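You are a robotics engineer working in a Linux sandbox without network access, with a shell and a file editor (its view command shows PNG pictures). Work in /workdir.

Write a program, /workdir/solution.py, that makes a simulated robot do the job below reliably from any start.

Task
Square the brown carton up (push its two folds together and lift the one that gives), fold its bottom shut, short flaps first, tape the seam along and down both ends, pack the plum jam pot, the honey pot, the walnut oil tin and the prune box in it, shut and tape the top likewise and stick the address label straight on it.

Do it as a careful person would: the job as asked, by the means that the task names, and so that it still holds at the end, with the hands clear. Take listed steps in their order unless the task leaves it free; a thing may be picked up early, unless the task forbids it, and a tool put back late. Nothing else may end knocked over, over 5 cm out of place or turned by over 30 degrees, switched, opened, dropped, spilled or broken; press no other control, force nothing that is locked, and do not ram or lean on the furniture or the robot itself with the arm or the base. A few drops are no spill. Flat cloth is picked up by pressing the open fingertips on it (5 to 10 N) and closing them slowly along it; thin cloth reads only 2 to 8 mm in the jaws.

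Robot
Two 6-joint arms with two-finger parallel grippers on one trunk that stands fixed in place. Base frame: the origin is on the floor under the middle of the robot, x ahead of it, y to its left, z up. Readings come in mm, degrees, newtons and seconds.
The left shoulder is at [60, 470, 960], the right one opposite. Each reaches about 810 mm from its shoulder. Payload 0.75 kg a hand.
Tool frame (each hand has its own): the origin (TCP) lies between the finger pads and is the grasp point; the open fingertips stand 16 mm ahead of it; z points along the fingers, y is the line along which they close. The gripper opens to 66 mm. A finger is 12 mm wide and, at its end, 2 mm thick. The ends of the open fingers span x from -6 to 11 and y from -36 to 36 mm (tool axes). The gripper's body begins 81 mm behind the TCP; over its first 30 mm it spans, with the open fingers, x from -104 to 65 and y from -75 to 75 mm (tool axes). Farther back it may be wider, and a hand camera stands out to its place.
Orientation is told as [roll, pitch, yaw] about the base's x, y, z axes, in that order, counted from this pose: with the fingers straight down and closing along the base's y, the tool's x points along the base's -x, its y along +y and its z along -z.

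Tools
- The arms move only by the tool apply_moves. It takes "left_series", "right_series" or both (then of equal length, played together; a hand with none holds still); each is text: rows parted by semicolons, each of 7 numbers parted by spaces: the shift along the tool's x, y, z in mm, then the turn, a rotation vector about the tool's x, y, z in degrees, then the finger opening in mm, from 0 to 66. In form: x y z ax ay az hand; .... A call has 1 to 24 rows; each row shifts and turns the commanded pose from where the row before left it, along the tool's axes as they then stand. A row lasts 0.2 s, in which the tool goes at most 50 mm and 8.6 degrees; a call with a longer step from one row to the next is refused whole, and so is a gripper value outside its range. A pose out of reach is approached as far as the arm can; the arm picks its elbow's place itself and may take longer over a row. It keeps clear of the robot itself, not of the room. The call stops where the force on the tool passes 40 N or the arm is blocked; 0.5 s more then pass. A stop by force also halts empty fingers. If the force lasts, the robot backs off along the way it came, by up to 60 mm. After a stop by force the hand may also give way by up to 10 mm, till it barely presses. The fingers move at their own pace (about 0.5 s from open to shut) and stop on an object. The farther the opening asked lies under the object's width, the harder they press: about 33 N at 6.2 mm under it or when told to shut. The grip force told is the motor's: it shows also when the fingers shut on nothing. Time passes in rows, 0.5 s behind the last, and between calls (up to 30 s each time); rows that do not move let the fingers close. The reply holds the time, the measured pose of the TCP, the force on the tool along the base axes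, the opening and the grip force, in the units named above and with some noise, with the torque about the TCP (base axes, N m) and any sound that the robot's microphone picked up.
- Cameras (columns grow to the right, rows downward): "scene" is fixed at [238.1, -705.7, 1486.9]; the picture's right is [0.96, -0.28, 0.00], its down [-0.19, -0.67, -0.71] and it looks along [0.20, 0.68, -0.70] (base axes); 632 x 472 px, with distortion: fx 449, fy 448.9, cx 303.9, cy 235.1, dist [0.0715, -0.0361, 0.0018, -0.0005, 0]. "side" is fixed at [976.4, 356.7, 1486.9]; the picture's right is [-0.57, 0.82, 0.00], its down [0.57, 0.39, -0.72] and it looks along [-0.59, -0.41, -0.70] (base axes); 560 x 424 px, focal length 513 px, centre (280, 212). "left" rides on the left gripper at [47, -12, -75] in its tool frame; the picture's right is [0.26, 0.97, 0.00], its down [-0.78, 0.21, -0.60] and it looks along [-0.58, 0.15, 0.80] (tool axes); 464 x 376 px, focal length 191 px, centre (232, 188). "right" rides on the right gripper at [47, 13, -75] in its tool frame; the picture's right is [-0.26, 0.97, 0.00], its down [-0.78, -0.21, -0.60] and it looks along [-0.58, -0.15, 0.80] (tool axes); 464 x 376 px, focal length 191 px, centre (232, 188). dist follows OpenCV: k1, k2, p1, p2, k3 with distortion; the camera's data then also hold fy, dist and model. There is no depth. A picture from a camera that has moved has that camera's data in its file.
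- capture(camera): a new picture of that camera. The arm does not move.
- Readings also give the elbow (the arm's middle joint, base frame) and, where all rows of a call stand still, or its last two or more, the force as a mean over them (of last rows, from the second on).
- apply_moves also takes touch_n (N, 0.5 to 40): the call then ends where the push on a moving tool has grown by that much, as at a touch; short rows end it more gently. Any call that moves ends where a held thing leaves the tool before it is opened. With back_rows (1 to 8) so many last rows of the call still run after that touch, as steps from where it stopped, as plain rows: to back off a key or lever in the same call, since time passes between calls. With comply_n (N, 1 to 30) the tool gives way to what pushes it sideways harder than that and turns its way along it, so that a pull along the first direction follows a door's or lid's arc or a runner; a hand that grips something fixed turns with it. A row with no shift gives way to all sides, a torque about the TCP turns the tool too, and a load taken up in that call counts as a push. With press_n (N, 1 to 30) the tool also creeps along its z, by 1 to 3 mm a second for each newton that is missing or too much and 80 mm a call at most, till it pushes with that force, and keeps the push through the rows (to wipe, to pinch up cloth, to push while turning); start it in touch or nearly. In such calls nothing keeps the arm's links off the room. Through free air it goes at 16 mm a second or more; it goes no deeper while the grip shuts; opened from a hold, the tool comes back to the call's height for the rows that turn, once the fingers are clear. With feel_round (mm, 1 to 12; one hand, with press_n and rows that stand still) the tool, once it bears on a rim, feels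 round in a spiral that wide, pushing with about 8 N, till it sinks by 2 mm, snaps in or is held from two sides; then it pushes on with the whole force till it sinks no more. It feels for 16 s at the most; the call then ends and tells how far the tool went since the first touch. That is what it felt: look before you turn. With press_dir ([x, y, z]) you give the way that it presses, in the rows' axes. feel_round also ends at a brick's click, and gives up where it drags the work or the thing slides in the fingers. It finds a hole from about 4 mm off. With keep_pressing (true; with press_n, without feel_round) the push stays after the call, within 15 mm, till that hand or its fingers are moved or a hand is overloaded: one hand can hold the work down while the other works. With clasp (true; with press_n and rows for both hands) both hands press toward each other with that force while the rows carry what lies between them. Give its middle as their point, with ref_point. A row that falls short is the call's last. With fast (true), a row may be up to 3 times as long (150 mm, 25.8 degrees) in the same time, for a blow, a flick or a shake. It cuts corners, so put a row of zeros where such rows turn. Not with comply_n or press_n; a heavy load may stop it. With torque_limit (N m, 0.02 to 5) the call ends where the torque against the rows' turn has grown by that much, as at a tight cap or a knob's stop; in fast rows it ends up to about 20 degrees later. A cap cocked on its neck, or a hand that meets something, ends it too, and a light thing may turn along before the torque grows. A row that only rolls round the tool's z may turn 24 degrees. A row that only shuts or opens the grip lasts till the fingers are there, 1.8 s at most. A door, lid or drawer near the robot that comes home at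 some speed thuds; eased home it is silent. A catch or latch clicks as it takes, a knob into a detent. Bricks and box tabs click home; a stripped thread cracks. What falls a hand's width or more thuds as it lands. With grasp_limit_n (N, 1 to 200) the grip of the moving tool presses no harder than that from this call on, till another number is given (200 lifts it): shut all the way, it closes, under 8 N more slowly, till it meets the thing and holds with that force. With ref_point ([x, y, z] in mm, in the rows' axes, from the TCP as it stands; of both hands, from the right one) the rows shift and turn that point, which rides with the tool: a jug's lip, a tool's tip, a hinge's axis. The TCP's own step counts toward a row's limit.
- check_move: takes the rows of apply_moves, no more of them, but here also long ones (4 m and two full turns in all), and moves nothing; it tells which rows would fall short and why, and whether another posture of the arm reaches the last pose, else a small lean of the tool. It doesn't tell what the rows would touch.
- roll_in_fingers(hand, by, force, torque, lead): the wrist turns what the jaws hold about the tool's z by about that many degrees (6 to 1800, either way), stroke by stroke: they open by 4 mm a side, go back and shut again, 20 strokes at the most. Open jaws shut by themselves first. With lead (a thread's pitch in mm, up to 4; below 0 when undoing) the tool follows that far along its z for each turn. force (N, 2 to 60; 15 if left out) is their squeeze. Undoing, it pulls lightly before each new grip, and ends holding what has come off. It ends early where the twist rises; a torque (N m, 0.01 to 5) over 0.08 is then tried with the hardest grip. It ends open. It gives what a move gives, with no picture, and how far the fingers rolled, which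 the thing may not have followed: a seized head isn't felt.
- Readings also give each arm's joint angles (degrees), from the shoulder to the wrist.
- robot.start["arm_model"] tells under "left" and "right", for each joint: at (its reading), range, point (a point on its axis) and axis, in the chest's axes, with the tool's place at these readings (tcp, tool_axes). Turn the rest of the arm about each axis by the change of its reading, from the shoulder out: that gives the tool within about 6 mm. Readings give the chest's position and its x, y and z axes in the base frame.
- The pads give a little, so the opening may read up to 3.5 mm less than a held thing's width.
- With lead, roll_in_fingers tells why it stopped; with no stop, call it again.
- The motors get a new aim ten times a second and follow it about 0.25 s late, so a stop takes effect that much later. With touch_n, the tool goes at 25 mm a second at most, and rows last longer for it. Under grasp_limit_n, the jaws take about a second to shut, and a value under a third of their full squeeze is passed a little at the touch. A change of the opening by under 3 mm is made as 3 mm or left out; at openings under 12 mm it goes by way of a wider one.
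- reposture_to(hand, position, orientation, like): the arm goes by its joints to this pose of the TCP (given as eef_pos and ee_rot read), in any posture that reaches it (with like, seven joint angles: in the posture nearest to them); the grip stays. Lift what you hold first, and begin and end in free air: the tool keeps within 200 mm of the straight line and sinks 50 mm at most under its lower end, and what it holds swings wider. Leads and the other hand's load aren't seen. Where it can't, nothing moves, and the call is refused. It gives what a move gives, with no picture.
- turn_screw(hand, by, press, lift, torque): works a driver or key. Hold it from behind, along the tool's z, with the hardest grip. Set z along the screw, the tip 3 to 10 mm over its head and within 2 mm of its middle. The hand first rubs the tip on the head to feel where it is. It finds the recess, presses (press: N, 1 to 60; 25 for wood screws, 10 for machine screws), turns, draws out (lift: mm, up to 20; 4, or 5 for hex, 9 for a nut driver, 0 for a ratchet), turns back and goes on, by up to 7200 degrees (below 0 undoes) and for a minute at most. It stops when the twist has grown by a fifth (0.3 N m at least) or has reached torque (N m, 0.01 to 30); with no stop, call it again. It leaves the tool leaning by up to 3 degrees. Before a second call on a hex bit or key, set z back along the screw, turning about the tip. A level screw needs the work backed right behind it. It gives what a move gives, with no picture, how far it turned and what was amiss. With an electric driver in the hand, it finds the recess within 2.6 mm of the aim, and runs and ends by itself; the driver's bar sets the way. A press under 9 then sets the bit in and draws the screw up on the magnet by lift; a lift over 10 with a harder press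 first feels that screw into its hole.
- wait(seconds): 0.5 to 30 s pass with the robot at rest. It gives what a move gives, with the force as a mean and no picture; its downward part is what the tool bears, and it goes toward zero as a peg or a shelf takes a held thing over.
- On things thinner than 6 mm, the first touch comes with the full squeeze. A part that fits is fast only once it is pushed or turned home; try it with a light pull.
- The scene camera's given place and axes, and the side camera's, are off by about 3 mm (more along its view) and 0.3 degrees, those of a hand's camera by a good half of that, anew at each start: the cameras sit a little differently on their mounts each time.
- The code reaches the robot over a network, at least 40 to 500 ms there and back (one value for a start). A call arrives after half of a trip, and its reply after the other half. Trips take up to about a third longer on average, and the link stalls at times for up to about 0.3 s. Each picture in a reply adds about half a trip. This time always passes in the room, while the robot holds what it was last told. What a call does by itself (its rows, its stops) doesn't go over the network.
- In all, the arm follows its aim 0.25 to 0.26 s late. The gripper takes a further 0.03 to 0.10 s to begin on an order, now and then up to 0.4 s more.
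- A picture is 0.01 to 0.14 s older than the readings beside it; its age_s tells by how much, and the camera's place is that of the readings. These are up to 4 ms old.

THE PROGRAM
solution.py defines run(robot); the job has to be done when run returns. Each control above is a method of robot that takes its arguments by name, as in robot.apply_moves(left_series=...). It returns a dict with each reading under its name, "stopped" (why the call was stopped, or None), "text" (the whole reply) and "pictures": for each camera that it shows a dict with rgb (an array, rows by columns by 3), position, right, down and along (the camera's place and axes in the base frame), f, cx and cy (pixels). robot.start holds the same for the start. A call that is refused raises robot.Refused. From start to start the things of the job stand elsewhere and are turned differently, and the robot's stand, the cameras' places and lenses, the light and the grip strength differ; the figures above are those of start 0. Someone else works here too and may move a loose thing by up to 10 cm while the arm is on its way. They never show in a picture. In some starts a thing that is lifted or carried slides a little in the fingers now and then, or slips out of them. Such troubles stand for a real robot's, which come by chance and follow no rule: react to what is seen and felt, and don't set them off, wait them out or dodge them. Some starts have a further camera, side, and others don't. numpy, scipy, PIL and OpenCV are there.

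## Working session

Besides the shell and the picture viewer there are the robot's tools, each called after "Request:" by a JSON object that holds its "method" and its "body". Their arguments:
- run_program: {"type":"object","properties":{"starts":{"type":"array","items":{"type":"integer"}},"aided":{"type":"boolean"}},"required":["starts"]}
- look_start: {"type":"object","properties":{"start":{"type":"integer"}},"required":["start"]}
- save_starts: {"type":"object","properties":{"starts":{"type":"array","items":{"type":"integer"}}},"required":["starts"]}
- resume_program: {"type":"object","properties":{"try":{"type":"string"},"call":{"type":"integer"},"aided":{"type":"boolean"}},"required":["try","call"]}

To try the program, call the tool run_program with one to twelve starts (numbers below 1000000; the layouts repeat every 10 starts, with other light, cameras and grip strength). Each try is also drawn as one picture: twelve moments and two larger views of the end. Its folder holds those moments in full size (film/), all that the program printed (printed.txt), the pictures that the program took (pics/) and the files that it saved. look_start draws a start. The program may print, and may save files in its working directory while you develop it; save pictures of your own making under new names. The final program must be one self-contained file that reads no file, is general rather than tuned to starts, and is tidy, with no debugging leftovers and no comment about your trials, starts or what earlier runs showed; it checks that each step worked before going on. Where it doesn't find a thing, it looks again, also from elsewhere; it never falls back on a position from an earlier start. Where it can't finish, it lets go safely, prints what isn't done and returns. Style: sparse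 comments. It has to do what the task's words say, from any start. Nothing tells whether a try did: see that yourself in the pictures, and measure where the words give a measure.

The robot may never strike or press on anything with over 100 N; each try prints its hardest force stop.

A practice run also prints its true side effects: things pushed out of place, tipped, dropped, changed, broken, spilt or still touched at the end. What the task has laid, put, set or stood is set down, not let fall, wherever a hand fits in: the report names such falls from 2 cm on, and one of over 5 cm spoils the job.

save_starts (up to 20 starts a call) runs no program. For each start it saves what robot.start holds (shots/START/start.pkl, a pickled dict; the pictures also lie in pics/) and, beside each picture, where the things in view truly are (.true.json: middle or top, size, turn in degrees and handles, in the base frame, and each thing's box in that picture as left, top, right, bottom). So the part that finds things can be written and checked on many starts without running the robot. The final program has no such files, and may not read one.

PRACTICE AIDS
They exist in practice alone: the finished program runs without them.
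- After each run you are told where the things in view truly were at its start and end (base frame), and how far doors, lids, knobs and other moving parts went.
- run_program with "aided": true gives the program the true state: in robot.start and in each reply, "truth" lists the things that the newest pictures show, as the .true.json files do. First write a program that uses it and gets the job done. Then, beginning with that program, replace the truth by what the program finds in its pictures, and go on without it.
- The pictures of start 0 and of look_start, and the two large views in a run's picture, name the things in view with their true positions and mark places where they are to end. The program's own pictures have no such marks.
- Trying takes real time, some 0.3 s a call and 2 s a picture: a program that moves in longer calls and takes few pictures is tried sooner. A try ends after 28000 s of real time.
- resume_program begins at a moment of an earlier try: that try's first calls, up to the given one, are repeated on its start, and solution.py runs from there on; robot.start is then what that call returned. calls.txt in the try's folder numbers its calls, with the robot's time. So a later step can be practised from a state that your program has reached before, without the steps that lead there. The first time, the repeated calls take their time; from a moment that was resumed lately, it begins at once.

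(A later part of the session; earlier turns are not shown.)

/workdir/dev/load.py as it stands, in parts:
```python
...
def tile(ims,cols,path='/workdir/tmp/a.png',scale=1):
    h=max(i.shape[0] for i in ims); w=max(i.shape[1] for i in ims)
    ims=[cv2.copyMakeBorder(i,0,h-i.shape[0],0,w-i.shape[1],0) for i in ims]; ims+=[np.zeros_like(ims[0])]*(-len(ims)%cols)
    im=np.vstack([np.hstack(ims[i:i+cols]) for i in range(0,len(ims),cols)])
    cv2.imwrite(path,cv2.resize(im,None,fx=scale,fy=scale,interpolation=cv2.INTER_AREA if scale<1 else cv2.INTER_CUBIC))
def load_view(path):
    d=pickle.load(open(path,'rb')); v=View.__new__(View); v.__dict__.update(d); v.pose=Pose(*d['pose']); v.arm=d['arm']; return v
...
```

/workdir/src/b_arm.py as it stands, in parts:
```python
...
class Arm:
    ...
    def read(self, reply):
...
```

```bash
cd /workdir; cat src/i_tape.py src/j_pack.py src/k_label.py; cat dev/load.py
```

```text
GUN_WEIGHT = 4.5


class Taping:
    def gun_grasps(self):
        return [self.gun @ Pose((182, 33.5, -1), rot_x(-lean) @ rot_y(-slant) @ rot_z(180))
                for slant in (36, 29, 22) for lean in (18, 15, 21, 12, 24, 9)]

    def take_gun(self):
        left = self.left
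        self.find_gun()
        left.grip = 44
        boxes = self.things.pop('gun')
        grasp = self.roomy(left, self.gun_grasps(), 22)[0]
        self.things['gun'] = boxes
        self.travel(left, [grasp.ahead(-60) + 20 * Z, grasp], wrist=1)
        del self.things['gun']
        self.move(left, [grasp.ahead(-45), grasp.ahead(-15)], speed=12)
        self.settle({left: grasp}, tolerance=2)
        self.set_grip(left, 0)
        self.hold = Pose((183, 33.5, -3), rot_y(-42) @ rot_z(180))
        left.load = self.hold.inv @ GUN
        inward = (left.shoulder - grasp.p) * vec(1, 1, 0)
        drawn = lambda reach, up: grasp + unit(inward) * max(0, norm(inward) - reach) + up * Z
        # The shoulder cannot lift the gun at full stretch.
        self.move(left, [(drawn(615, 8), 0, Z), (drawn(604, 35), 0, GUN_WEIGHT * Z), drawn(598, 80), drawn(560, 200)], speed=10)

    def rolling(self, along, up, slope, forward=0.0, upward=0.0):
        """Waypoint with the roller's axle at this place by the seam and the gun's handle rising at this slope."""
        gun = self.top @ Pose((along, 0, up + 2), rot_x(90) @ rot_z(slope))
        return gun @ self.hold, 0, self.top.R @ vec(forward, 0, GUN_WEIGHT + upward)

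    def roll(self, *stations, free=None):
        self.lead({self.left: [self.rolling(*station) for station in stations]}, free=free)

    def run_tape(self):
        left, right = self.left, self.right
        seam = self.top.R[:, 0]
        self.travel(left, [self.rolling(*station)[0] for station in
                           ((-150, -50, 95), (-124, 0, 90), (-110, 22, 85), (0, 12, 80), (110, 12, 60), (124, -40, 25))], wrist=1)
        self.check_hold()
        self.settle({left: self.rolling(-140, -60, 95)[0]}, tolerance=2.5)
        self.roll((-124, -60, 95), (-116, -60, 95, 2), (-116, -60, 95, 3), (-116, -40, 95, 3, 3), (-116, -20, 95, 2, 3),
                  (-116, -5, 95, 2, 3), (-116, 10, 92, 2, 3), (-113, 20, 90, 2, 3), (-103, 22, 90, 2, 1), (-92, 14, 88, 3, -3))
        self.roll((-80, 11, 88, 3, -6), free=Z)
        self.check_hold()
        self.move(right, [(right.aim + 25 * Z, OPEN, 0 * Z), right.aim.ahead(-50) + vec(50, -60, 20)], speed=15)
        self.roll(*[(along, 11, slope, 2, -5) for along, slope in ((-50, 85), (-25, 85), (0, 85), (30, 80), (60, 72), (85, 66))], free=Z)
        self.check_hold()
        steady = lambda up: self.top @ at_tip(vec(-55, 0, up), slanted(15, -42))
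        self.move(right, steady(50))
        self.lead({right: [steady(20), (steady(5), OPEN, -4 * Z)]})
        self.press({right: -13 * Z})
        self.roll((100, 12, 60, 2, -3), (113, 14, 50, 2, -2), free=Z)
        self.roll((126, 11, 40, 2, -1), (129, -2, 32, 0, -2), (124, -18, 30, -1, -2))
        self.roll((122, -38, 30, -2, -2), (122, -56, 30, -3, -2), free=seam)
        self.check_hold()
        self.move(left, [self.rolling(*station) for station in ((150, -56, 35), (185, -35, 42), (180, 50, 42))], speed=10)
        self.move(right, [(right.aim + 25 * Z, OPEN, 0 * Z), right.aim.ahead(-50) + vec(50, -60, 20)], speed=15)

    def return_gun(self):
        left = self.left
        self.check_hold()
        home = self.gun_home
        places = [home @ Pose(-shift * Y, rot_z(-turn)) @ Pose(self.hold.p, rot_x(-lean) @ self.hold.R)
                  for lean in range(6, 28, 3) for turn in (0, 3, 6) for shift in (0, 8, 16)]
        place = self.roomy(left, places, 16)[0]
        self.travel(left, [place + 120 * Z, place], wrist=1)
        self.lead({left: [place + up * Z for up in (60, 30, 14, 6)]})
        self.move(left, (place + left.lag, 0, 0 * Z), rest=1)
        self.set_grip(left, 45)
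        left.load, left.push_at = np.zeros((0, 3)), TIP
        self.move(left, [left.aim.ahead(-30), left.aim.ahead(-60) + 30 * Z], speed=12)
        self.find_gun()
# Where each thing goes, along and across the seam, and the turns and leans with which the hand fits in there.
SLOTS = {'plum jam pot': (5, -44, [(85, 18)]), 'honey pot': (5, 44, [(90, -13)]),
         'walnut oil tin': (70, 0, [(180, 14), (0, -13)]), 'prune box': (-62, 0, [(0, 14), (180, -11)])}


class Packing:
    def clasping(self, place, roll, tilt, twist=0.0, out=0.0, force=10.0):
        """Waypoints of both hands on the end walls of the carton, rolled by this much from bottom up."""
        frame = place @ Pose(R=rot_x(180 - roll))
        height = 5 - 22 * np.sign(tilt) * (1 - cosd(tilt))  # the hand pivots on the finger that touches
        return {arm: (at_tip(frame @ vec(sign * (113.5 + 22 * sind(abs(tilt)) + out), 0, height),
                             rot_z(twist) @ frame.R @ axes(vec(-sign * cosd(tilt), 0, sind(tilt)), y=-Z)),
                      40, -sign * force * frame.R[:, 0]) for arm, sign in zip(self.arms, (1, -1))}

    def turn_over(self):
        together = lambda steps: {arm: [step[arm] for step in steps] for arm in self.arms}
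        aloft, goal = Pose((420, -20, 928), rot_z(90)), STATIONS[TOP] + (HEIGHT / 2 + 2) * Z
        here = lambda: self.top - HEIGHT / 2 * Z
        rolling = [self.clasping(aloft, 180 * k, 36 * (max(0, 1 - 3 * k) - max(0, 3 * k - 2))) for k in np.linspace(0, 1, 13)]
        way = lambda: [self.clasping(here() @ Pose(25 * Z, rot_z(10)), 0, 36, 6), *rolling, self.clasping(goal + 30 * Z, 180, -36, 6)]
        for arm in (self.right, self.left):
            self.approach(arm, 40, [step[arm][0] for step in (self.clasping(here() + 45 * Z, 0, 36, 6, 24), *way())])
        self.look()
        self.lead(together([self.clasping(here() + 15 * Z, 0, 36, 6, 16, 0)]), speed=15)
        self.settle({arm: pose for arm, (pose, *_) in self.clasping(here(), 0, 36, 6, 8).items()}, tolerance=2.5)
        self.lead(together([self.clasping(here(), 0, 36, 6, 0, force) for force in (2, 10)]))
        self.follow({arm: [(pose + arm.lag, *rest) for pose, *rest in route] for arm, route in together(way()).items()}, speed=14)
        self.lead(together([self.clasping(goal + up * Z, 180, -36, 6) for up in (18, 12)]))
        lowered = together([self.clasping(goal - 4 * Z, 180, -36, 6, out, force) for out, force in ((0, 10), (0, 0), (16, 0))])
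        self.follow({arm: [(pose + arm.lag, *rest) for pose, *rest in route] for arm, route in lowered.items()}, speed=5)
        self.follow(together([self.clasping(goal + up * Z, 180, -36, 6, out, 0) for up, out in ((15, 26), (70, 30))]), speed=10)
        self.look(Carton(goal, self.carton.shear, {(side, BOTTOM): 90 for side in LONG + SHORT}))

    def within_reach(self, pose, reach):
        """The pose leaned toward the left shoulder by as much as the arm needs."""
        pivot = np.cross(Z, unit((self.left.shoulder - pose.p) * vec(1, 1, 0)))
        leaned = [pose.turned(angle * pivot, pose.p) for angle in range(0, 40, 2)]
        return next((each for each in leaned if norm(each.ahead(-self.left.hand).p - self.left.shoulder) < reach), leaned[-1])

    def pack(self, name):
        left, (_, width, height), (along, across, ways) = self.left, GOODS[name], SLOTS[name]
        floor = lambda: Pose((*self.carton.pose.p[:2], TABLE + 7), self.top.R) @ Pose((along, across, 0))
        over = lambda place, up: self.within_reach(floor() @ place + up * Z, 565 if up > 80 else 575)
        thing, places = self.find_thing(name), {}
        for turn, lean in ways:
            hold = Pose((height - 6) * Z, axes(vec(-sind(lean), 0, -cosd(lean)), x=X))
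            for angle in floor().yaw + turn + np.arange(-120, 121, 20) if 'pot' in name else (thing.yaw, thing.yaw + 180):
                places[Pose(thing.p, rot_z(angle)) @ hold] = Pose(R=rot_z(turn)) @ hold
        del self.things[name]
        left.grip = min(OPEN, width + 22)
        route = lambda pick: [pick + 70 * Z, pick, pick + 190 * Z] + [over(places[pick], up) for up in (175, 120, 0)]
        picks = [pick for pick in places if left.can_follow(route(pick))]
        pick = self.travel(left, *map(route, self.roomy(left, picks, 18, 120)))[1]
        place = places[pick]
        pick = pick + self.find_thing(name).p - thing.p
        del self.things[name]
        self.lead({left: [pick + up * Z for up in (65, 45, 30, 12, 0)]})
        self.set_grip(left, 0)
        self.move(left, [pick + 30 * Z, pick + 190 * Z, over(place, 175)], speed=25)
        self.look()
        self.move(left, over(place, 120), speed=25)
        self.lead({left: [over(place, up) for up in (90, 76, 74)]}, speed=15)
        self.lead({left: [over(place, up) for up in (45, 20)]}, speed=10)
        self.settle({left: over(place, 1)}, tolerance=3)
        self.set_grip(left, width + 9)
        self.move(left, [left.aim + 30 * Z, over(place, 100), over(place, 150)], speed=15, rest=1)
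        self.look()

    def pack_all(self):
        self.travel(self.right, at_tip(vec(440, -190, 1010), slanted(100, -45)))
        for name in GOODS:
            self.pack(name)
class Labelling:
    def pinching(self, label, along, up, slope):
        """Pose of the right hand at the near end of a label, fingers over and under it."""
        return label @ at_tip(vec(along, 0, up), axes(heading(0, -slope), y=Z))

    def take_label(self):
        right = self.right
        at = lambda along, up: self.pinching(self.label, along, up, 30)
        self.find_label()
        self.approach(right, 24, [at(-74, 50), at(-68, 0), at(-43, 0), at(-55, 110)])
        self.lead({right: [at(-72, 20), at(-68, 0)]})
        self.settle({right: at(-64, 0)})
        self.settle({right: at(-43, 0)}, tolerance=2)
        self.set_grip(right, 0)
        self.move(right, [at(-45, 10), at(-48, 25), at(-50, 50), at(-50, 110)], speed=8)
import glob as _g
for _f in sorted(_g.glob('/workdir/src/*.py')): exec(compile(open(_f).read(),_f,'exec'))
import pickle,os,json,time,sys
np.set_printoptions(precision=1,suppress=True,linewidth=200)
def fake_body(n):
    class R: start=pickle.load(open(f'/workdir/shots/{n}/start.pkl','rb'))
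    return Body(R)
def set_cal(arms,values):
    for arm,own in zip(arms,values.reshape(2,18)):
        arm.offsets, arm.mount = own[:6], Pose.small(own[12:]); arm.base = Pose(arm.shoulder) @ Pose.small(own[6:12]) @ Pose(-arm.shoulder); arm.pose=arm.pose_at(arm.q)
def ortho(v,z,x0,x1,y0,y1,s,grid=50):
    xs=np.arange(x1,x0,-1/s); ys=np.arange(y1,y0,-1/s)
    P=np.stack([*np.meshgrid(xs,ys,indexing='ij'),np.full((len(xs),len(ys)),z)],-1); uv=v.project(P).astype(np.float32)
    im=cv2.remap(v.rgb[:,:,::-1].copy(),uv[...,0],uv[...,1],cv2.INTER_CUBIC)
    if grid:
        for x in range(int(np.ceil(x0/grid)*grid),int(x1),grid):
            cv2.line(im,(0,int((x1-x)*s)),(im.shape[1],int((x1-x)*s)),(255,255,0),1); cv2.putText(im,str(x),(2,int((x1-x)*s)-2),0,0.4,(255,255,255))
        for y in range(int(np.ceil(y0/grid)*grid),int(y1),grid):
            cv2.line(im,(int((y1-y)*s),0),(int((y1-y)*s),im.shape[0]),(255,255,0),1); cv2.putText(im,str(y),(int((y1-y)*s)+2,12),0,0.4,(255,255,255))
    return im
def tile(ims,cols,path='/workdir/tmp/a.png',scale=1):
    h=max(i.shape[0] for i in ims); w=max(i.shape[1] for i in ims)
    ims=[cv2.copyMakeBorder(i,0,h-i.shape[0],0,w-i.shape[1],0) for i in ims]; ims+=[np.zeros_like(ims[0])]*(-len(ims)%cols)
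    im=np.vstack([np.hstack(ims[i:i+cols]) for i in range(0,len(ims),cols)])
    cv2.imwrite(path,cv2.resize(im,None,fx=scale,fy=scale,interpolation=cv2.INTER_AREA if scale<1 else cv2.INTER_CUBIC))
def load_view(path):
    d=pickle.load(open(path,'rb')); v=View.__new__(View); v.__dict__.update(d); v.pose=Pose(*d['pose']); v.arm=d['arm']; return v
class DevMixin:
    """call counting, marks, truth, saved views"""
    n=0; truth={}
    def call(s,control,**k):
        r=super().call(control,**k); s.n+=1; s.last=r; s.last_control=control
        if r.get('truth'): s.truth={t['name'].replace('brown carton','c'):t for t in r['truth']}
        if control!='capture':
            pickle.dump((s.n,r['t'],bool(r.get('stopped')),[(a.q,a.aim_q,a.force,np.array(r.get(a.name+'_torque',[0,0,0])),a.width) for a in s.arms]),open('log.pkl','ab'))
            extra=[l for l in r['text'].split('\n') if l.strip() and not l.startswith(('t:','left_','right_','chest')) and 'joints allow' not in l and 'stops so far' not in l]
            if extra or r.get('stopped'): print('  >>',s.n,str(r.get('stopped'))[:70],[e[:110] for e in extra if not e.startswith('stopped')])
        return r
    def mark(s,tag=''):
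        if s.last_control=='capture': s.call('wait',seconds=0.5)
        def flat(o):
            if isinstance(o,Pose): return ('#P',o.p,o.R)
            if isinstance(o,Arm): return ('#A',o.name)
            if isinstance(o,dict): return {flat(k):flat(v) for k,v in o.items()}
            if isinstance(o,list): return [flat(v) for v in o]
            if type(o).__name__ in globals() and hasattr(o,'__dict__') and not isinstance(o,type): return ('#O',type(o).__name__,flat(o.__dict__))
            if isinstance(o,tuple): return ('#T',tuple(flat(v) for v in o))
            return o
        st=flat({k:v for k,v in s.__dict__.items() if k not in('robot','last','arms','left','right')}); arms=[flat(a.__dict__) for a in s.arms]
        pickle.dump((st,arms),open(f'state_{s.n}.pkl','wb')); print('MARK',tag,s.n)
    @classmethod
    def resume(cls,robot,run,n):
        s=cls.__new__(cls); st,arms=pickle.load(open(f'/workdir/runs/{run}/state_{n}.pkl','rb'))
        s.arms=[Arm.__new__(Arm),Arm.__new__(Arm)]; s.left,s.right=s.arms
        def un(o):
            if isinstance(o,tuple):
                if o[0]=='#P': return Pose(o[1],o[2])
                if o[0]=='#A': return s.arms[o[1]=='right']
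                if o[0]=='#T': return tuple(un(v) for v in o[1])
                if o[0]=='#O': x=globals()[o[1]].__new__(globals()[o[1]]); x.__dict__.update(un(o[2])); return x
            if isinstance(o,dict): return {un(k):un(v) for k,v in o.items()}
            if isinstance(o,list): return [un(v) for v in o]
            return o
        for a,d in zip(s.arms,arms): a.__dict__.update(un(d))
        s.__dict__.update(un(st)); s.robot=robot
        for a in s.arms:
            if not hasattr(a,'sent'): a.sent=a.aim_nominal; a.push=np.zeros(3); a.push_at=TIP
            if not hasattr(a,'lag'): a.lag=np.zeros(3)
            if not hasattr(a,'slip'): a.slip=np.zeros(6)
            if not hasattr(a,'load'): a.load=np.zeros((0,3))
        if not hasattr(s,'things'): s.things={'goods':[(Pose((450,310,770)),vec(130,100,32))],'gun':[(Pose((677,211,769)),vec(63,154,29))],'feeder':[(Pose((445,-340,778)),vec(80,60,38))]}
        if robot is not None: s.last=robot.start
        return s
    def pic(s,cam,tag=None):
        name=cam if isinstance(cam,str) else cam.name
        v=View(s.call('capture',camera=name)['pictures'][name],{'left':s.left,'right':s.right}.get(name))
        s.keep(v,tag); return v
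    def keep(s,v,tag=None):
        pickle.dump(dict(rgb=v.rgb,lens=v.lens,dist=v.dist,pose=(v.pose.p,v.pose.R),arm=v.arm and v.arm.name,truth=s.truth,tools=[(a.pose.p,a.pose.R,a.width) for a in s.arms]),open(f'v{s.n:04d}{"_"+tag if tag else ""}.pkl','wb'))
    def show(s,tag='',*names):
        o=[''.join(w[0] for w in n.split()[1:])+f"={t['now']:.0f}" for n,t in s.truth.items() if 'now' in t]
        c=s.truth.get('c'); print(tag,s.n,(c['centre'],c['yaw'],c['tilt']) if c else '',' '.join(o),*[(t['centre'],t['yaw'],t['tilt']) for n,t in s.truth.items() if any(k in n for k in names)])
    def snap(s,tag='',guess=None,cams=('scene',)):
        t={}
        for c in cams: s.pic(c); t.update(s.truth)
        s.truth=t
        if type(s.robot).__name__=='Fake': s.c=guess or s.c; s.things['carton']=s.c.boxes(); return s.c
        s.c=true_carton(t,guess or s.c); s.things['carton']=s.c.boxes(); print(tag,s.n,desc(s.c)); return s.c
    def st(s,a,tag=''): print(' ',tag,a.name[0],a.pose.p,'e',a.pose.p-a.aim.p,'de',to_rotvec(a.pose.R@a.aim.R.T),'f',a.force,'w',a.width,'q',a.q.round().astype(int))
    def goto(s,a,pose,flip=False):
        q=[q for q in a.solutions(pose) if (q[4]<0)==flip]
        if not q: raise Failure(f'no posture {pose.p}')
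        s.swing(a,q[0])
class Dev(DevMixin,Traveller):
    @classmethod
    def fresh(cls,robot,n):
        s=cls(robot); set_cal(s.arms,pickle.load(open(f'/workdir/dev/cal{n}.pkl','rb')))
        dx,dy,dw={3:(2,-6,-0.6),14:(5.5,0.5,0.3)}[n]; g=(Pose((473+dx,-40+dy,0),rot_z(dw))@Pose((-473,40,0))).inv
        for a in s.arms: a.base=g@a.base; a.pose=a.pose_at(a.q)
        return s
def tip(p,R): return Pose.placing(TIP,np.asarray(p,float),R)
def cam_aim(a,pos,target,down):
    cam=Pose(vec(47,-12,-75),axes(vec(-.58,.15,.8),x=vec(.26,.97,0))) if a.name=='left' else Pose(vec(47,13,-75),axes(vec(-.58,-.15,.8),x=vec(-.26,.97,0)))
    return Pose(pos,axes(np.asarray(target,float)-pos,y=np.asarray(down,float)))@cam.inv
def gunpose(p,az,beta):
    t=heading(az); return Pose(p,np.column_stack([cosd(beta)*t+sind(beta)*Z,-sind(beta)*t+cosd(beta)*Z,np.cross(t,Z)]))
def look_pose(a,pos,target,down=Z,off=18):
    P=cam_aim(a,pos,target,down); right=unit(np.cross(down,np.asarray(target,float)-pos))
    return P.turned(-off*right,np.asarray(pos,float))
def rate(a,poses):
    o=[]
    for q in a.solutions(poses[0]):
        p=a.track(dense(poses),q)
        if p is not None: o.append((round(min(a.margin(x) for x in p)),round(min(abs(x[4]) for x in p)),bool(q[4]<0),p))
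    return o
def gap(a,qa,ga,c,qc,gc):
    from scipy.spatial.distance import cdist
    (A,ra),(B,rb)=a.shell(qa,ga),c.shell(qc,gc); return (cdist(A,B)-ra[:,None]-rb).min()
def read_log(run):
    o=[]; f=open(_g.glob(f'/workdir/runs/{run}*/log.pkl')[0],'rb')
    while True:
        try: o.append(pickle.load(f))
        except EOFError: return o
def jac(a,q):
    P=a.nominal(q); J=[]
    for e in np.eye(6):
        Q=a.nominal(q+0.01*e); J.append(np.r_[(Q.p-P.p)/1000/np.radians(0.01),to_rotvec(Q.R@P.R.T)/0.01])
    return np.array(J).T
def true_carton(truth,guess):
    """fit the model to the listed parts"""
    obs=[]; folds=dict(guess.folds); sh=guess.shear
    for n,t in truth.items():
        w=n.split()
        if w[0]!='c' or len(w)==2: continue
        if len(w)==1: obs.append((lambda c:c.wall('front').p,t['centre']))
        elif w[2]=='wall': obs.append((lambda c,s=w[1]:c.wall(s).p,t['centre'])); sh=t['now'] if w[1]!='back' else 180-t['now']
        else:
            e=TOP if w[2]=='top' else BOTTOM; folds[w[1],e]=t['now']
            obs.append((lambda c,s=w[1],e=e:c.hinge(s,e).p,t['pivot'])); obs.append((lambda c,s=w[1],e=e:c.flap(s,e)@vec(0,0,38),t['centre']))
    mk=lambda x:Carton(guess.pose@Pose.small(x),sh,folds)
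    r=least_squares(lambda x:np.concatenate([f(mk(x))-p for f,p in obs]+[1e-3*x]),np.zeros(6))
    if np.abs(r.fun).max()>2.5: print('  truth fit',np.abs(r.fun).max().round(1))
    return mk(r.x)
def desc(c):
    P=c.pose; return f"p{P.p} az{P.yaw:.1f} up{P.R[:,2].round(2).tolist()} sh{c.shear:.0f} "+' '.join(f"{s[0]}{'t' if e>0 else 'b'}={v:.0f}" for (s,e),v in c.folds.items() if abs(v)>2)
def lying(x,y,yaw=0,shear=2): 
    c=Carton(Pose(R=axes(X,x=Y)),shear); return c.but(Pose((x,y,742),rot_z(yaw))@Pose(-c.wall('front').p)@c.pose)
def upright(x,y,az,shear=90,folds=None,end=BOTTOM,gap=0): return Carton(Pose((x,y,0),rot_z(az)@rot_x(180*(end==BOTTOM))),shear,folds).resting(gap)
GUNPTS=np.vstack([block((-12,170),(0,30),(-29,29),step=25),block((174,294),(23,43),(-20,20),step=25)]+[vec(103,60,0)+50*heading(a)+Z*z for a in range(0,360,30) for z in (-25,25)])
def true_gun(t,guess):
    t=t['red tape gun']
    def f(x):
        G=guess@Pose.small(x); r=[G@vec(140,50.5,0)-t['centre'],(np.degrees(np.arccos(np.clip(-G.R[2,2],-1,1)))-t['tilt'])*np.ones(1),1e-2*x]
        if abs(G.R[2,0])<0.93: r.append(cosd(np.degrees(np.arcsin(G.R[2,0])))*wrap(G.yaw-180-t['yaw'])*np.ones(1))
        else: r.append(np.zeros(1))
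        if 'handles' in t: r.append(G@vec(234,33.5,0)-t['handles'][0])
        return np.concatenate(r)
    return guess@Pose.small(least_squares(f,np.zeros(6)).x)

class TruthEyes:
    cams=('scene',); known={}
    @property
    def real(s): return type(s.robot).__name__!='Fake'
    def look(s,guess=None,tag=None):
        import sys
        s.c=s.carton; s.carton=s.snap(tag or sys._getframe(1).f_code.co_name,guess or s.carton,cams=s.cams); return s.carton
    @classmethod
    def fresh(cls,robot,n,layout=None):
        s=Dev.fresh.__func__(cls,robot,n); T={}; layout=n%10 if layout is None else layout
        for f in _g.glob(f'/workdir/shots/{layout}/pics/*.true.json')+_g.glob(f'/workdir/shots/1{layout}/pics/*.true.json'):
            for t in json.load(open(f))['things']: T[t['name']]=t
        c=T['brown carton']; s.carton=lying(*c['centre'][:2],c['yaw']+90); s.things['carton']=s.carton.boxes(); s.known=T
        x,y,w={0:(724,195,5),5:(710,190,5),6:(703,182,0),7:(708,193,0),8:(708,175,-3),9:(690,187,4)}.get(layout,(692,186,0))
        s.gun=s.gun_home=Pose.placing(vec(103,60.5,0),vec(x-5,y-12,769),rot_z(w)@np.column_stack([Y,X,-Z])); s.things['gun']=[(s.gun@Pose((140,50,0)),vec(154,63,29))]
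        for name in GOODS: s.note_thing(name)
        s.note_label(); return s
    def note_thing(s,name):
        t=s.known[name]; P=Pose((*t['centre'][:2],740),rot_z(t['yaw']+90)); s.things[name]=[(P+GOODS[name][2]/2*Z,GOODS[name]/2)]; return P
    def note_label(s):
        t=s.known['address label']; s.label=Pose(t['centre'],rot_z(t['yaw']+90)); s.things['feeder']=[(s.label@Pose((36,0,-37)),vec(60,60,38))]; return s.label
    def update(s,name,cams):
        if s.real:
            for c in cams:
                s.pic(c)
                if name in s.truth: s.known[name]=s.truth[name]; break
    def find_thing(s,name): s.update(name,('left','side','scene')); return s.note_thing(name)
    def find_label(s): s.update('address label',('right','scene')); return s.note_label()
    def find_gun(s):
        if s.real:
            s.pic('left')
            if 'red tape gun' in s.truth: s.known['red tape gun']=s.truth['red tape gun']
            s.gun=true_gun(s.known,s.gun); print('   gun',s.gun.p,s.gun.yaw)
        s.things['gun']=[(s.gun@Pose((140,50,0)),vec(154,63,29))]
    def check_hold(s):
        L=s.left
        if s.real:
            s.pic('left'); t=dict(s.truth); s.pic('side'); t.update(s.truth); g=true_gun(t,L.pose@s.hold.inv); h=g.inv@L.pose; c=true_carton(t,s.carton)
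            print('   H',s.n,h.p,to_rotvec(h.R@rot_z(180)),'roller',s.top.inv@g.p,'rigid',s.top.inv@(L.pose@s.hold.inv.p),'carton',s.top.inv@c.pose.p,round(c.pose.yaw,1),[round(v) for k,v in c.folds.items() if k[1]==s.end])
            s.hold=Pose(h.p,rot_y(to_rotvec(h.R@rot_z(180))[1])@rot_z(180)); s.carton=c
        L.push_at=s.hold.inv.p
class DevJob(DevMixin,TruthEyes,Squaring,Shutting,Taping,Packing,Labelling,Traveller):
    def roomy(s,arm,poses,enough,lift=0):
        o=super().roomy(arm,poses,enough,lift); pts=np.vstack([hand_points(arm.grip),arm.load])
        k=[i for i,p in enumerate(poses) if any(p is x for x in o)]; W=o[0]@pts+np.linspace(0*Z,lift*Z,5)[:,None]; d={n:distance(W,v).min() for n,v in s.things.items()}; n=min(d,key=d.get)
        print('   roomy',sys._getframe(1).f_code.co_name,k[:4],n,round(d[n])); return o
def load_survey(run):
    """body with calibration, live views, merged truth"""
    n=int(run.split('start')[1]); b=fake_body(n if n<20 else 0); vs=[]; T={}
    set_cal(b.arms,pickle.load(open(f'/workdir/runs/{run}/cal.pkl','rb')))
    for p in sorted(_g.glob(f'/workdir/runs/{run}/v*.pkl')):
        d=pickle.load(open(p,'rb')); v=View.__new__(View); v.rgb,v.lens,v.dist=d['rgb'],d['lens'],d['dist']; v.arm={'left':b.left,'right':b.right}.get(d['arm']); v.tag=p[:-4].split('_')[-1]; v.truth=d['truth']
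        v.name=d['arm'] or ('scene' if v.rgb.shape[1]>600 else 'side'); v.qs=d['qs']; v.widths=[t[2] for t in d['tools']]
        if v.arm: v.q=d['q']; v.on_tool=Pose(*d['on_tool'])
        else: v.told=Pose(*d['pose'])
        v.locate(); vs.append(v); T.update(d['truth'])
    return b,vs,T
def prep(b,v):
    for a,q,w in zip(b.arms,v.qs,v.widths): a.q=q; a.pose=a.pose_at(q); a.width=w
    v.blot_out([p for a in b.arms for p in a.bodies(a is v.arm)])
def overlay(v,edges,boxes=(),scale=1):
    im=cv2.resize(v.rgb[:,:,::-1].copy(),None,fx=scale,fy=scale,interpolation=cv2.INTER_CUBIC); ok=~hidden(edges[:,0],v.pose.p,boxes)&(v.sample(v.image,edges[None,:,0])[0,:,3]>0)
    for m,t,_ in edges[ok]:
        a,c=((v.project(np.array([m-0.6*t,m+0.6*t]))+0.5)*scale-0.5)*16
        if min(a.min(),c.min())>-5000: cv2.line(im,tuple(a.astype(int)),tuple(c.astype(int)),(255,255,0),1,cv2.LINE_AA,4)
    return im
```

```bash
cd /workdir; cat dev/dry.py; echo ------; cat tmp/t.py; echo ------; cat runs/078_start3/solution.py; ls runs | tail -20; ls runs/075_start3 | head -80 | tr '\n' ' '
```

```text
# kinematic dry run of solution.py: python dev/dry.py [start] [-v]; prints per job step: min q2, min margin, min |q4|, min arm gap, min furniture clearance
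import sys,os,runpy
exec(open('/workdir/dev/load.py').read())
stats={}
LOW={'call','send','play','follow','move','lead','settle','press','set_grip','swing','reposture','travel','approach','reply','apply_moves','reposture_to','wait','<genexpr>','<listcomp>','carry','roll'}
class Fake:
    dry=True
    class Refused(Exception): pass
    def __init__(s,n):
        s.start=pickle.load(open(f'/workdir/shots/{n}/start.pkl','rb')); s.truth=json.load(open(f'/workdir/shots/{n}/pics/000_scene.true.json'))['things']; s.order=[]
    def reply(s,**k):
        b=sys._getframe(2).f_locals['self']; r=dict(stopped=None,text='',t=0,truth=s.truth)
        for a in b.arms:
            P=a.nominal(a.aim_q); r.update({a.name+'_eef_pos':P.p,a.name+'_ee_rot':Rotation.from_matrix(P.R@DOWN).as_euler('xyz',degrees=True),a.name+'_joint angles':np.insert(a.aim_q,2,0),a.name+'_contact_force':[0,0,0],a.name+'_grip_width':max(a.grip,3.0)})
        (A,ra),(B,rb)=[a.shell(a.aim_q,a.grip) for a in b.arms]; d=(cdist(A,B)-ra[:,None]-rb).min()
        f=sys._getframe(1)
        while f.f_code.co_name in LOW: f=f.f_back
        key=f.f_code.co_name
        if not s.order or s.order[-1][0]!=key: s.order.append([key,np.full(9,999.),0])
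        fur=[min((norm(np.maximum(np.abs(fr.inv@P)-h,0))-rr).min() for fr,h in FURNITURE[1:]) for P,rr in ((A,ra),(B,rb))]
        v=np.r_[[a.aim_q[2]+a.offsets[2] for a in b.arms],[a.margin(a.aim_q) for a in b.arms],[abs(a.aim_q[4]) for a in b.arms],d,fur]
        if os.environ.get('STEP')==key: print('   line',f.f_lineno,' '.join(f'{x:4.0f}' for x in v),b.left.aim@TIP,b.right.aim@TIP,file=sys.stderr)
        s.order[-1][1]=np.minimum(s.order[-1][1],v); s.order[-1][2]+=1
        return r
    def apply_moves(s,**k):
        for key,v in k.items():
            if key.endswith('series'):
                for row in v.split(';'):
                    x=np.array(row.split(),float); assert norm(x[:3])<=50 and norm(x[3:6])<=8.6,(key,x)
        return s.reply()
    def wait(s,**k): return s.reply()
    def reposture_to(s,**k):
        b=sys._getframe(1).f_locals['self']; a=[a for a in b.arms if a.name==k['hand']][0]; a.aim_q=np.delete(k['like'],2); return s.reply()
    def capture(s,camera): return dict(pictures={camera:s.start['pictures'].get(camera,s.start['pictures']['scene'])},truth=s.truth)
os.makedirs('/workdir/tmp/dry',exist_ok=True); os.chdir('/workdir/tmp/dry')
import io,contextlib
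F=Fake(int(sys.argv[1]) if len(sys.argv)>1 else 3)
try:
    with contextlib.redirect_stdout(io.StringIO() if '-v' not in sys.argv else sys.stdout) as o:
        runpy.run_path(os.environ.get('SOL','/workdir/solution.py'))['run'](F)
finally:
    print('step               calls  q2 L,R  margin   |q4|   gap  furniture')
    for k,v,n in F.order:
        bad=min(v[:2])<48 or min(v[2:4])<7 or min(v[4:6])<8 or v[6]<22 or min(v[7:])<5
        if bad or '-a' in sys.argv: print(f'{k:18s} {n:3d} ',' '.join(f'{x:4.0f}' for x in v),'<<' if bad else '')
print('dry ok',sum(o[2] for o in F.order),'calls')
------
exec(open('/workdir/dev/load.py').read())
b=DevJob.resume(None,'075_start3',263); L=b.left
for run in ('075',):
  fs=sorted(_g.glob(f'runs/{run}_start3/v*.pkl'))
  for f,f2 in zip(fs,fs[1:]):
    v=load_view(f)
    if v.arm!='left' or not 19<v.tools[0][2]<25: continue
    v.arm=L; v.widths=[t[2] for t in v.tools]; v.qs=[a.solutions(Pose(*t[:2]))[0] for a,t in zip(b.arms,v.tools)]; prep(b,v)
    T=dict(v.truth); T.update(load_view(f2).truth)
    H0=Pose((183,33.5,-3),rot_y(-42)@rot_z(180)); g=true_gun(T,L.pose@H0.inv); h=g.inv@L.pose
    hold=lambda x:Pose(H0.p+vec(x[1],x[5],x[2]),rot_z(x[4])@rot_x(x[3])@rot_y(x[0])@H0.R)
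    m=Match([v],lambda x:THINGS['tape gun'].at(L.pose@hold(x).inv),(8,3,3,4,1.5,0.7)).fit([(0,),(12,),(-12,)]); H=hold(m.values)
    print(f[-8:-4],m.values,m.doubt,f'q{m.quality:.2f} n{m.support:.0f}','truth',h.p-H0.p,to_rotvec(h.R@H0.R.T),'roller diff',g.R.T@((L.pose@H.inv).p-g.p))
    if f[-8:-4] in('0220','0258'): cv2.imwrite(f'tmp/p{f[-8:-4]}.png',overlay(v,*THINGS['tape gun'].at(L.pose@H.inv),scale=1.5))
tile([cv2.imread(f'tmp/p{k}.png') for k in ('0220','0258')],2)
------
exec(open('/workdir/dev/load.py').read())
def run(robot):
    b=DevJob.resume(robot,'075_start3',275); L,R=b.arms; b.look(); T=b.top
    def peer(a,pos,tg):
        ps=[look_pose(a,pos,tg,down=d,off=18) for d in (-Z,Z,X,-X,Y,-Y)]
        b.travel(a,*[p for p in ps if any(q[2]>52 for q in a.solutions(p))]); b.pic(a,'peer')
    L.grip=R.grip=66
    peer(R,T@vec(-250,-40,60),T@vec(-110,0,-25))
    peer(L,T@vec(230,110,90),T@vec(110,0,-25))
    b.take_label()
    goal=T@Pose((0,-30,1))
    at=lambda along,up,slope: b.pinching(goal,along,up,slope)
    R.load=block((-38,38),(-40,0),(16,110))
    b.travel(R,[at(-40,110,10),at(-40,60,10),at(-43,3,26)],wrist=int(np.sign(R.aim_q[4])))
    dab=lambda along,up,across=0: goal@at_tip(vec(along,across,up),slanted(-110,-45))
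    R.load=np.zeros((0,3))
    b.approach(L,30,[dab(60,110,90),dab(35,0)])
    def see(t): b.pic('scene'); b.pic(L); b.show(t,'address'); print('    ',goal.inv@vec(*b.truth['address label']['centre']),goal.inv@(R.pose@TIP))
    see('high'); b.mark('high')
    for s in ((-40,70,10),(-40,50,10),(-41,35,12),(-42,20,18),(-43,8,24),(-43,5,25)):
        b.lead({R:at(*s)},rest=1); see(str(s))
    b.mark('laid')
    b.lead({L:[dab(45,50,20),dab(35,20),(dab(35,2),30,-3*Z)]}); b.press({L:-7*Z},rest=1); see('pressed')
    b.move(R,(R.aim+5*Z,14),rest=2); see('opened')
    b.move(R,[at(-62,12,25),at(-80,25,25)],speed=5,rest=1); see('out'); b.mark('out')
    b.move(R,at(-130,80,25)); 
    b.lead({L:[(dab(a,1),30,-6*Z) for a in (45,25,0,-25,-48)]},free=Z); see('stroked')
    b.move(L,[(L.aim+30*Z,30,0*Z),dab(0,120,40)]); see('done'); b.look()
064_start3
065_start3
066_start3
067_start3
068_start3
069_start3
070_start3
071_start3
072_start3
073_start3
074_start3
075_start3
076_start0
076_start2
076_start5
076_start6
076_start7
076_start8
077_start3
078_start3
calls.txt film film.png log.pkl pics printed.txt solution.py state_216.pkl state_263.pkl state_275.pkl state_297.pkl state_336.pkl state_430.pkl state_450.pkl state_507.pkl state_518.pkl state_565.pkl state_577.pkl v0206.pkl v0220.pkl v0221.pkl v0236.pkl v0237.pkl v0245.pkl v0246.pkl v0258.pkl v0259.pkl v0262.pkl v0264.pkl v0265.pkl v0274.pkl v0283.pkl v0296.pkl v0305.pkl v0317.pkl v0323.pkl v0335.pkl v0338.pkl v0341.pkl v0349.pkl v0359.pkl v0360.pkl v0363.pkl v0371.pkl v0381.pkl v0382.pkl v0385.pkl v0393.pkl v0406.pkl v0407.pkl v0410.pkl v0419.pkl v0429.pkl v0435.pkl v0449.pkl v0460.pkl v0479.pkl v0497.pkl v0506.pkl v0508.pkl v0522.pkl v0523.pkl v0538.pkl v0539.pkl v0547.pkl v0548.pkl v0560.pkl v0561.pkl v0564.pkl v0566.pkl v0567.pkl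 v0576.pkl 
```

```bash
cd /workdir; cat runs/075_start3/printed.txt | cut -c1-220 | head -150
```

```text
   gun [626.5  71.  769. ] 90.0
   roomy take_gun [0, 1, 2, 4] walnut oil tin 35
MARK gun 216
   H 221 [180.8  33.8   2.2] [ -9.3 -39.2   3.5] roller [-149.6   35.6  -43.6] rigid [-148.3    0.5  -48.4] carton [  0.1  -0.4 -50.3] 45.8 [90, 90, 90, 90]
  >> 228 None ['heard: rip']
  >> 230 None ['heard: rip']
  >> 234 None ['heard: rip']
   H 237 [182.4  32.9   0.1] [  4.  -41.3  -1. ] roller [-70.7  -9.4  15.3] rigid [-67.9   1.6  17.1] carton [ -0.1  -2.3 -50.5] 45.8 [90, 90, 90, 90]
  >> 239 None ['heard: rip, rip']
  >> 240 None ['heard: rip']
  >> 241 None ['heard: rip']
  >> 242 None ['heard: rip']
  >> 243 None ['heard: rip, rip']
  >> 244 None ['heard: rip']
   H 246 [183.3  32.9   1.7] [  0.4 -40.6   0.4] roller [85.5  0.8 14.5] rigid [87.5 -2.7 15. ] carton [  0.2  -0.3 -50.4] 45.7 [90, 90, 90, 90]
  >> 251 None ['heard: rip']
  >> 255 None ['heard: rip']
  >> 256 None ['heard: rip']
   H 259 [184.9  32.    1.7] [ -0.6 -40.7  -2.3] roller [124.3   0.3 -60.7] rigid [121.2   0.4 -54.9] carton [ -1.8   1.1 -49.7] 45.9 [90, 90, 90, 90]
  >> 260 None ['heard: snap']
run 262 p[378.   40.1 866.4] az45.8 up[0.0, 0.0, -1.0] sh87 fb=90 bb=90 lb=90 rb=90
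MARK taped 263
   H 265 [186.2  32.4   1.7] [ -0.5 -41.7  -1.7] roller [178.4  -2.2  47.7] rigid [174.6   1.3  52.4] carton [ -0.   -0.  -50.5] 45.8 [90, 90, 90, 90]
   roomy return_gun [4, 5, 6, 7] prune box 28
   gun [618.9  70.4 769. ] 94.21543827967426
MARK gun back 275
turn_over 283 p[378.1  40.2 866.5] az45.8 up[0.0, 0.0, -1.0] sh87 fb=90 bb=90 lb=90 rb=90
  >> 293 stopped in row 2 (right hand): the force on the tool passed its limit  []
turn_over 296 p[382.5   9.1 858.1] az50.9 up[0.02, -0.0, 1.0] sh87 fb=90 bb=90 lb=90 rt=-2 rb=90
MARK turned 297
  >> 298 None ['heard: thud']
spread 305 p[396.3   2.  792.4] az44.9 up[-0.0, 0.0, 1.0] sh87 fb=90 bb=90 lb=90 rb=90
expect 317 p[393.7   1.6 792.4] az45.4 up[-0.0, 0.0, 1.0] sh87 fb=90 bb=90 lt=-36 lb=90 rt=-36 rb=90
spread 323 p[393.8   1.6 792.3] az45.4 up[-0.0, 0.0, 1.0] sh87 fb=90 bb=90 lt=-36 lb=90 rt=-36 rb=90
expect 335 p[393.7  -1.  792.3] az45.0 up[0.0, -0.0, 1.0] sh87 ft=-38 fb=90 bt=-38 bb=90 lt=-36 lb=90 rt=-36 rb=90
MARK spread 336
   roomy pack [0, 1, 3, 4] carton 26
pack 349 p[393.7  -1.1 792.3] az45.0 up[0.0, -0.0, 1.0] sh87 ft=-38 fb=90 bt=-38 bb=90 lt=-36 lb=90 rt=-36 rb=90
pack 359 p[393.7  -1.1 792.3] az45.0 up[0.0, -0.0, 1.0] sh87 ft=-38 fb=90 bt=-38 bb=90 lt=-36 lb=90 rt=-36 rb=90
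   roomy pack [0, 1, 2, 3] prune box 49
pack 371 p[393.8  -1.  792.3] az45.0 up[0.0, -0.0, 1.0] sh87 ft=-38 fb=90 bt=-38 bb=90 lt=-36 lb=90 rt=-36 rb=90
pack 381 p[393.8  -1.  792.3] az45.0 up[0.0, -0.0, 1.0] sh87 ft=-38 fb=90 bt=-38 bb=90 lt=-36 lb=90 rt=-36 rb=90
   roomy pack [0, 1] carton 19
pack 393 p[393.7  -1.  792.3] az45.0 up[0.0, -0.0, 1.0] sh87 ft=-38 fb=90 bt=-38 bb=90 lt=-36 lb=90 rt=-36 rb=90
pack 406 p[393.7  -1.  792.3] az44.9 up[0.0, -0.0, 1.0] sh87 ft=-38 fb=90 bt=-38 bb=90 lt=-36 lb=90 rt=-36 rb=90
   roomy pack [0, 1, 2] gun 46
pack 419 p[393.8  -1.  792.3] az45.0 up[0.0, -0.0, 1.0] sh87 ft=-38 fb=90 bt=-38 bb=90 lt=-36 lb=90 rt=-36 rb=90
pack 429 p[393.6  -1.  792.3] az45.0 up[0.0, -0.0, 1.0] sh87 ft=-38 fb=90 bt=-38 bb=90 lt=-36 lb=90 rt=-36 rb=90
MARK packed 430
fold_short_flaps 435 p[393.7  -1.1 792.3] az45.0 up[0.0, -0.0, 1.0] sh87 ft=-38 fb=90 bt=-38 bb=90 lt=-36 lb=90 rt=-36 rb=90
expect 449 p[393.7  -1.1 792.3] az44.9 up[0.0, -0.0, 1.0] sh87 ft=-38 fb=90 bt=-38 bb=90 lt=58 lb=90 rt=57 rb=90
MARK short 450
fold_long_flaps 460 p[393.6  -1.1 792.3] az44.9 up[0.0, -0.0, 1.0] sh87 ft=-38 fb=90 bt=-38 bb=90 lt=58 lb=90 rt=57 rb=90
expect 479 p[393.7  -1.  792.3] az44.9 up[0.0, -0.0, 1.0] sh87 ft=90 fb=90 bt=-38 bb=90 lt=90 lb=90 rt=90 rb=90
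expect 497 p[393.7  -1.  792.3] az44.9 up[0.0, 0.0, 1.0] sh87 ft=90 fb=90 bt=90 bb=90 lt=90 lb=90 rt=90 rb=90
fold_long_flaps 506 p[393.7  -1.  792.3] az44.9 up[0.0, -0.0, 1.0] sh87 ft=90 fb=90 bt=90 bb=90 lt=90 lb=90 rt=90 rb=90
MARK held 507
   gun [618.9  70.4 769. ] 94.21456765710774
   roomy take_gun [0, 1, 2, 3] carton 189
MARK gun 518
   H 523 [182.6  33.8   2.6] [  1.  -41.4  -0.2] roller [-149.9   23.5  -48.4] rigid [-149.5    0.7  -49.9] carton [ -0.    0.  -50.5] 45.0 [90, 90, 90, 90]
  >> 528 None ['heard: rip']
  >> 530 None ['heard: snap, rip']
  >> 532 None ['heard: rip']
  >> 533 None ['heard: rip']
  >> 536 None ['heard: rip']
  >> 537 None ['heard: rip']
   H 539 [184.7  32.6   3.8] [ -0.7 -41.4   1.3] roller [-70.2   2.5  14.8] rigid [-66.    0.8  17.5] carton [ -0.1   0.1 -50.5] 44.9 [90, 90, 90, 90]
  >> 541 None ['heard: rip']
  >> 542 None ['heard: rip']
  >> 543 None ['heard: rip']
  >> 544 None ['heard: rip']
  >> 545 None ['heard: rip']
  >> 546 None ['heard: rip']
   H 548 [184.9  33.1   3.3] [  0.9 -41.1   0.2] roller [86.5 -0.3 14.4] rigid [87.7 -0.5 14.5] carton [ -0.   -0.  -50.5] 44.9 [90, 90, 90, 90]
  >> 553 None ['heard: rip']
  >> 558 None ['heard: rip']
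  >> 559 None ['heard: snap, rip']
   H 561 [186.6  31.6   3.2] [ -1.3 -41.4  -2.5] roller [125.5  -2.1 -58.6] rigid [121.8  -1.2 -52.1] carton [ -0.   -0.  -50.5] 44.9 [90, 90, 90, 90]
  >> 562 None ['heard: snap']
run 564 p[393.7  -1.  792.3] az44.9 up[0.0, -0.0, 1.0] sh87 ft=90 fb=90 bt=90 bb=90 lt=90 lb=90 rt=90 rb=90
MARK taped 565
   H 567 [188.6  32.2   4.2] [ -0.5 -42.6  -1.7] roller [179.5  -1.9  46.7] rigid [176.1   0.7  52.3] carton [ -0.    0.  -50.5] 44.9 [90, 90, 90, 90]
   roomy return_gun [4, 5, 6, 7] carton 94
   gun [623.8  68.4 769. ] 95.4013693496947
MARK gun back 577
```

```bash
cd /workdir; df -h . | tail -1; du -sh runs; ls runs/078_start3/pics | head -8; ls -la runs/078_start3/pics | sed -n 4,8p; tail -5 runs/078_start3/calls.txt | cut -c1-160; grep -n capture runs/078_start3/calls.txt | tail -4 | cut -c1-160; ls runs/078_start3/pics | tail -8; free -m; nproc
```

```text
/dev/vda        252G  3.2G   78G   4% /
1.3G	runs
320_scene.json
320_scene.png
323_right.json
323_right.png
325_left.json
325_left.png
326_right.json
326_right.png
-rw-r--r-- 1 agent agent    274 Jan  1  1970 320_scene.json
-rw-r--r-- 1 agent agent 492787 Jan  1  1970 320_scene.png
-rw-r--r-- 1 agent agent    194 Jan  1  1970 323_right.json
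-rw-r--r-- 1 agent agent 299172 Jan  1  1970 323_right.png
-rw-r--r-- 1 agent agent    199 Jan  1  1970 325_left.json
342 453.0 s capture
343 455.0 s apply_moves
344 455.1 s capture
345 455.2 s capture
346 455.3 s capture
342:342 453.0 s capture
344:344 455.1 s capture
345:345 455.2 s capture
346:346 455.3 s capture
388_left.json
388_left.png
390_scene.json
390_scene.png
391_left.json
391_left.png
392_scene.json
392_scene.png
               total        used        free      shared  buff/cache   available
Mem:            3984         348        3402          13         460        3636
Swap:              0           0           0
2
```

```bash
cd /workdir; cat runs/076_start0/solution.py; cat runs/076_start0/printed.txt | head -20; ls runs/076_start0/pics | tr '\n' ' ' | cut -c1-900
```

```text
exec(open('/workdir/dev/load.py').read())
SURVEY = np.array([[-5, 1, 118, 41, 67, -44], [21, 16, 85, 27, 51, -130], [53, -12, 132, -68, 45, -104], [61, 18, 88, -47, 52, -53],
                   [64, 36, 69, -53, 76, -74], [68, 9, 95, -41, 70, -13], [49, 37, 63, 6, 95, -2], [35, 31, 63, 11, 50, 81],
                   [44, 36, 69, 35, 32, 118], [30, 35, 63, -9, 85, 78]], float)
class D(DevMixin,Traveller):
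    def keep(s,v,tag=None):
        pickle.dump(dict(rgb=v.rgb,lens=v.lens,dist=v.dist,pose=(v.pose.p,v.pose.R),arm=v.arm and v.arm.name,truth=s.truth,q=getattr(v,'q',None),on_tool=v.arm and (v.on_tool.p,v.on_tool.R),qs=[a.q for a in s.arms],tools=[(a.pose.p,a.pose.R,a.width) for a in s.arms]),open(f'v{s.n:04d}{"_"+tag if tag else ""}.pkl','wb'))
def run(robot):
    b=D(robot); L,R=b.arms; views=[]; t0=time.time()
    b.swing(R,SURVEY[0])
    for a in b.arms:
        for q in SURVEY:
            if not b.swing(a,q): print('stop')
            b.call('wait',seconds=0.5); views.append(b.pic(a,'cal'))
        b.swing(a,SURVEY[0])
    if type(robot).__name__!='Fake':
        t=time.process_time(); c=Calibration(b.arms,views); print('good',c.solve(),len(c.i),'cpu',time.process_time()-t); pickle.dump(c.values,open('cal.pkl','wb'))
    for cam in robot.start['pictures']:
        if cam in('scene','side'): b.pic(cam,'fix')
    b.things={'goods':[(Pose((450,310,770)),vec(130,100,32))],'gun':[(Pose((690,211,769)),vec(73,154,29))],'feeder':[(Pose((460,-360,778)),vec(120,90,38))]}
    for a,pos,tg in ((L,(390,300,1030),(450,300,770)),(L,(520,200,1010),(690,190,770)),(L,(370,70,1050),(440,-20,740)),(R,(370,-120,1050),(440,-50,740)),(R,(380,-350,1030),(450,-360,815))):
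        b.travel(a,*[look_pose(a,vec(*pos),vec(*tg),down=heading(k),off=10) for k in (0,40,-40,90,-90,180)]); b.call('wait',seconds=0.5); b.pic(a,'look')
        if tg[0]==440 and a is L: b.pic('scene','fix'); b.swing(a,SURVEY[0])
    b.mark('end'); print('real',time.time()-t0)
good 0.5981630309988519 4355 cpu 6.195350619999999
MARK end 84
real 188.918790102005
000_left.json 000_left.png 000_right.json 000_right.png 000_scene.json 000_scene.png 000_side.json 000_side.png 005_left.json 005_left.png 010_left.json 010_left.png 014_left.json 014_left.png 018_left.json 018_left.png 021_left.json 021_left.png 025_left.json 025_left.png 029_left.json 029_left.png 033_left.json 033_left.png 037_left.json 037_left.png 041_left.json 041_left.png 045_right.json 045_right.png 050_right.json 050_right.png 054_right.json 054_right.png 058_right.json 058_right.png 061_right.json 061_right.png 065_right.json 065_right.png 069_right.json 069_right.png 073_right.json 073_right.png 077_right.json 077_right.png 080_right.json 080_right.png 083_scene.json 083_scene.png 084_side.json 084_side.png 087_left.json 087_left.png 091_left.json 091_left.png 094_left.json 094_left.png 095_scene.json 095_scene.png 100_right.json 100_right.png 103_right.json 103_right.png 
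```

```bash
cd /workdir; cat > tmp/t2.py <<'E'
exec(open('/workdir/dev/load.py').read())
ims=[]
for k in ('0220','0236','0245','0258'):
    v=load_view(f'runs/075_start3/v{k}.pkl'); ims.append(cv2.resize(v.rgb[:,:,::-1],None,fx=1.6,fy=1.6,interpolation=cv2.INTER_CUBIC))
tile(ims,2)
E
python tmp/t2.py; python tmp/t.py
```

```text
0220 [ 3.3  0.6  1.9 -1.3  0.6  0.3] [2.9 1.3 2.1 1.8 0.6 0.5] q0.66 n21 truth [-2.2  0.3  5.3] [-10.4   2.8  -0.1] roller diff [-3.   1.5  7. ]
0236 [ 2.2  2.   2.  -0.2  0.9 -0.1] [3.2 1.6 2.2 1.8 0.7 0.6] q0.69 n20 truth [-0.6 -0.6  3.1] [4.1 0.7 0.5] roller diff [-2.8  1.  -6.2]
0245 [ 3.6  2.3  1.6 -2.1  0.4  0.2] [3.3 1.6 2.1 1.6 0.7 0.5] q0.78 n24 truth [ 0.3 -0.6  4.7] [0.2 1.4 0.5] roller diff [-1.7 -1.2 -5.5]
0258 [ 6.4  3.5  1.   0.  -1.   0.1] [3.  1.3 2.1 1.6 0.6 0.4] q0.71 n27 truth [ 1.9 -1.5  4.7] [ 0.2  1.3 -2.3] roller diff [ -1.7   2.9 -12.8]
0264 [ 1.9  4.7  2.8 -1.7 -0.9 -0. ] [2.9 1.5 2.1 1.6 0.6 0.5] q0.76 n26 truth [ 3.2 -1.1  4.7] [ 0.2  0.3 -1.7] roller diff [-1.9  1.7 -4.8]
0522 [ 2.5  3.   2.6 -0.8  0.   0.2] [3.6 1.6 2.4 2.  1.  0.5] q0.65 n17 truth [-0.4  0.3  5.6] [0.6 0.7 0.2] roller diff [-3.2 -0.4 -3.7]
0538 [ 2.   3.9  3.7 -0.4  0.8 -0.2] [3.1 1.6 2.1 1.8 0.7 0.6] q0.64 n18 truth [ 1.7 -0.9  6.8] [-1.   0.5  0.9] roller diff [-2.1 -1.4 -1.3]
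0547 [ 3.5  4.1  3.3 -1.9  0.5  0.2] [3.3 1.6 2.1 1.6 0.7 0.5] q0.73 n24 truth [ 1.9 -0.4  6.3] [0.7 0.9 0.5] roller diff [-1.9 -0.4 -6.8]
0560 [ 6.1  5.7  2.  -0.8 -1.5 -0.1] [2.9 1.4 2.1 1.6 0.6 0.4] q0.73 n26 truth [ 3.6 -1.9  6.2] [-0.3  0.5 -2.8] roller diff [ -2.    2.1 -14.4]
0566 [ 4.4  6.8  4.5 -0.6 -0.6  0.3] [3.2 1.5 2.1 1.6 0.6 0.5] q0.69 n24 truth [ 5.6 -1.3  7.2] [ 0.2 -0.6 -1.8] roller diff [ -0.9   2.3 -14. ]
```

```bash
cd /workdir; python tmp/t2.py; cp tmp/a.png tmp/b.png
```

```text
(no output)
```

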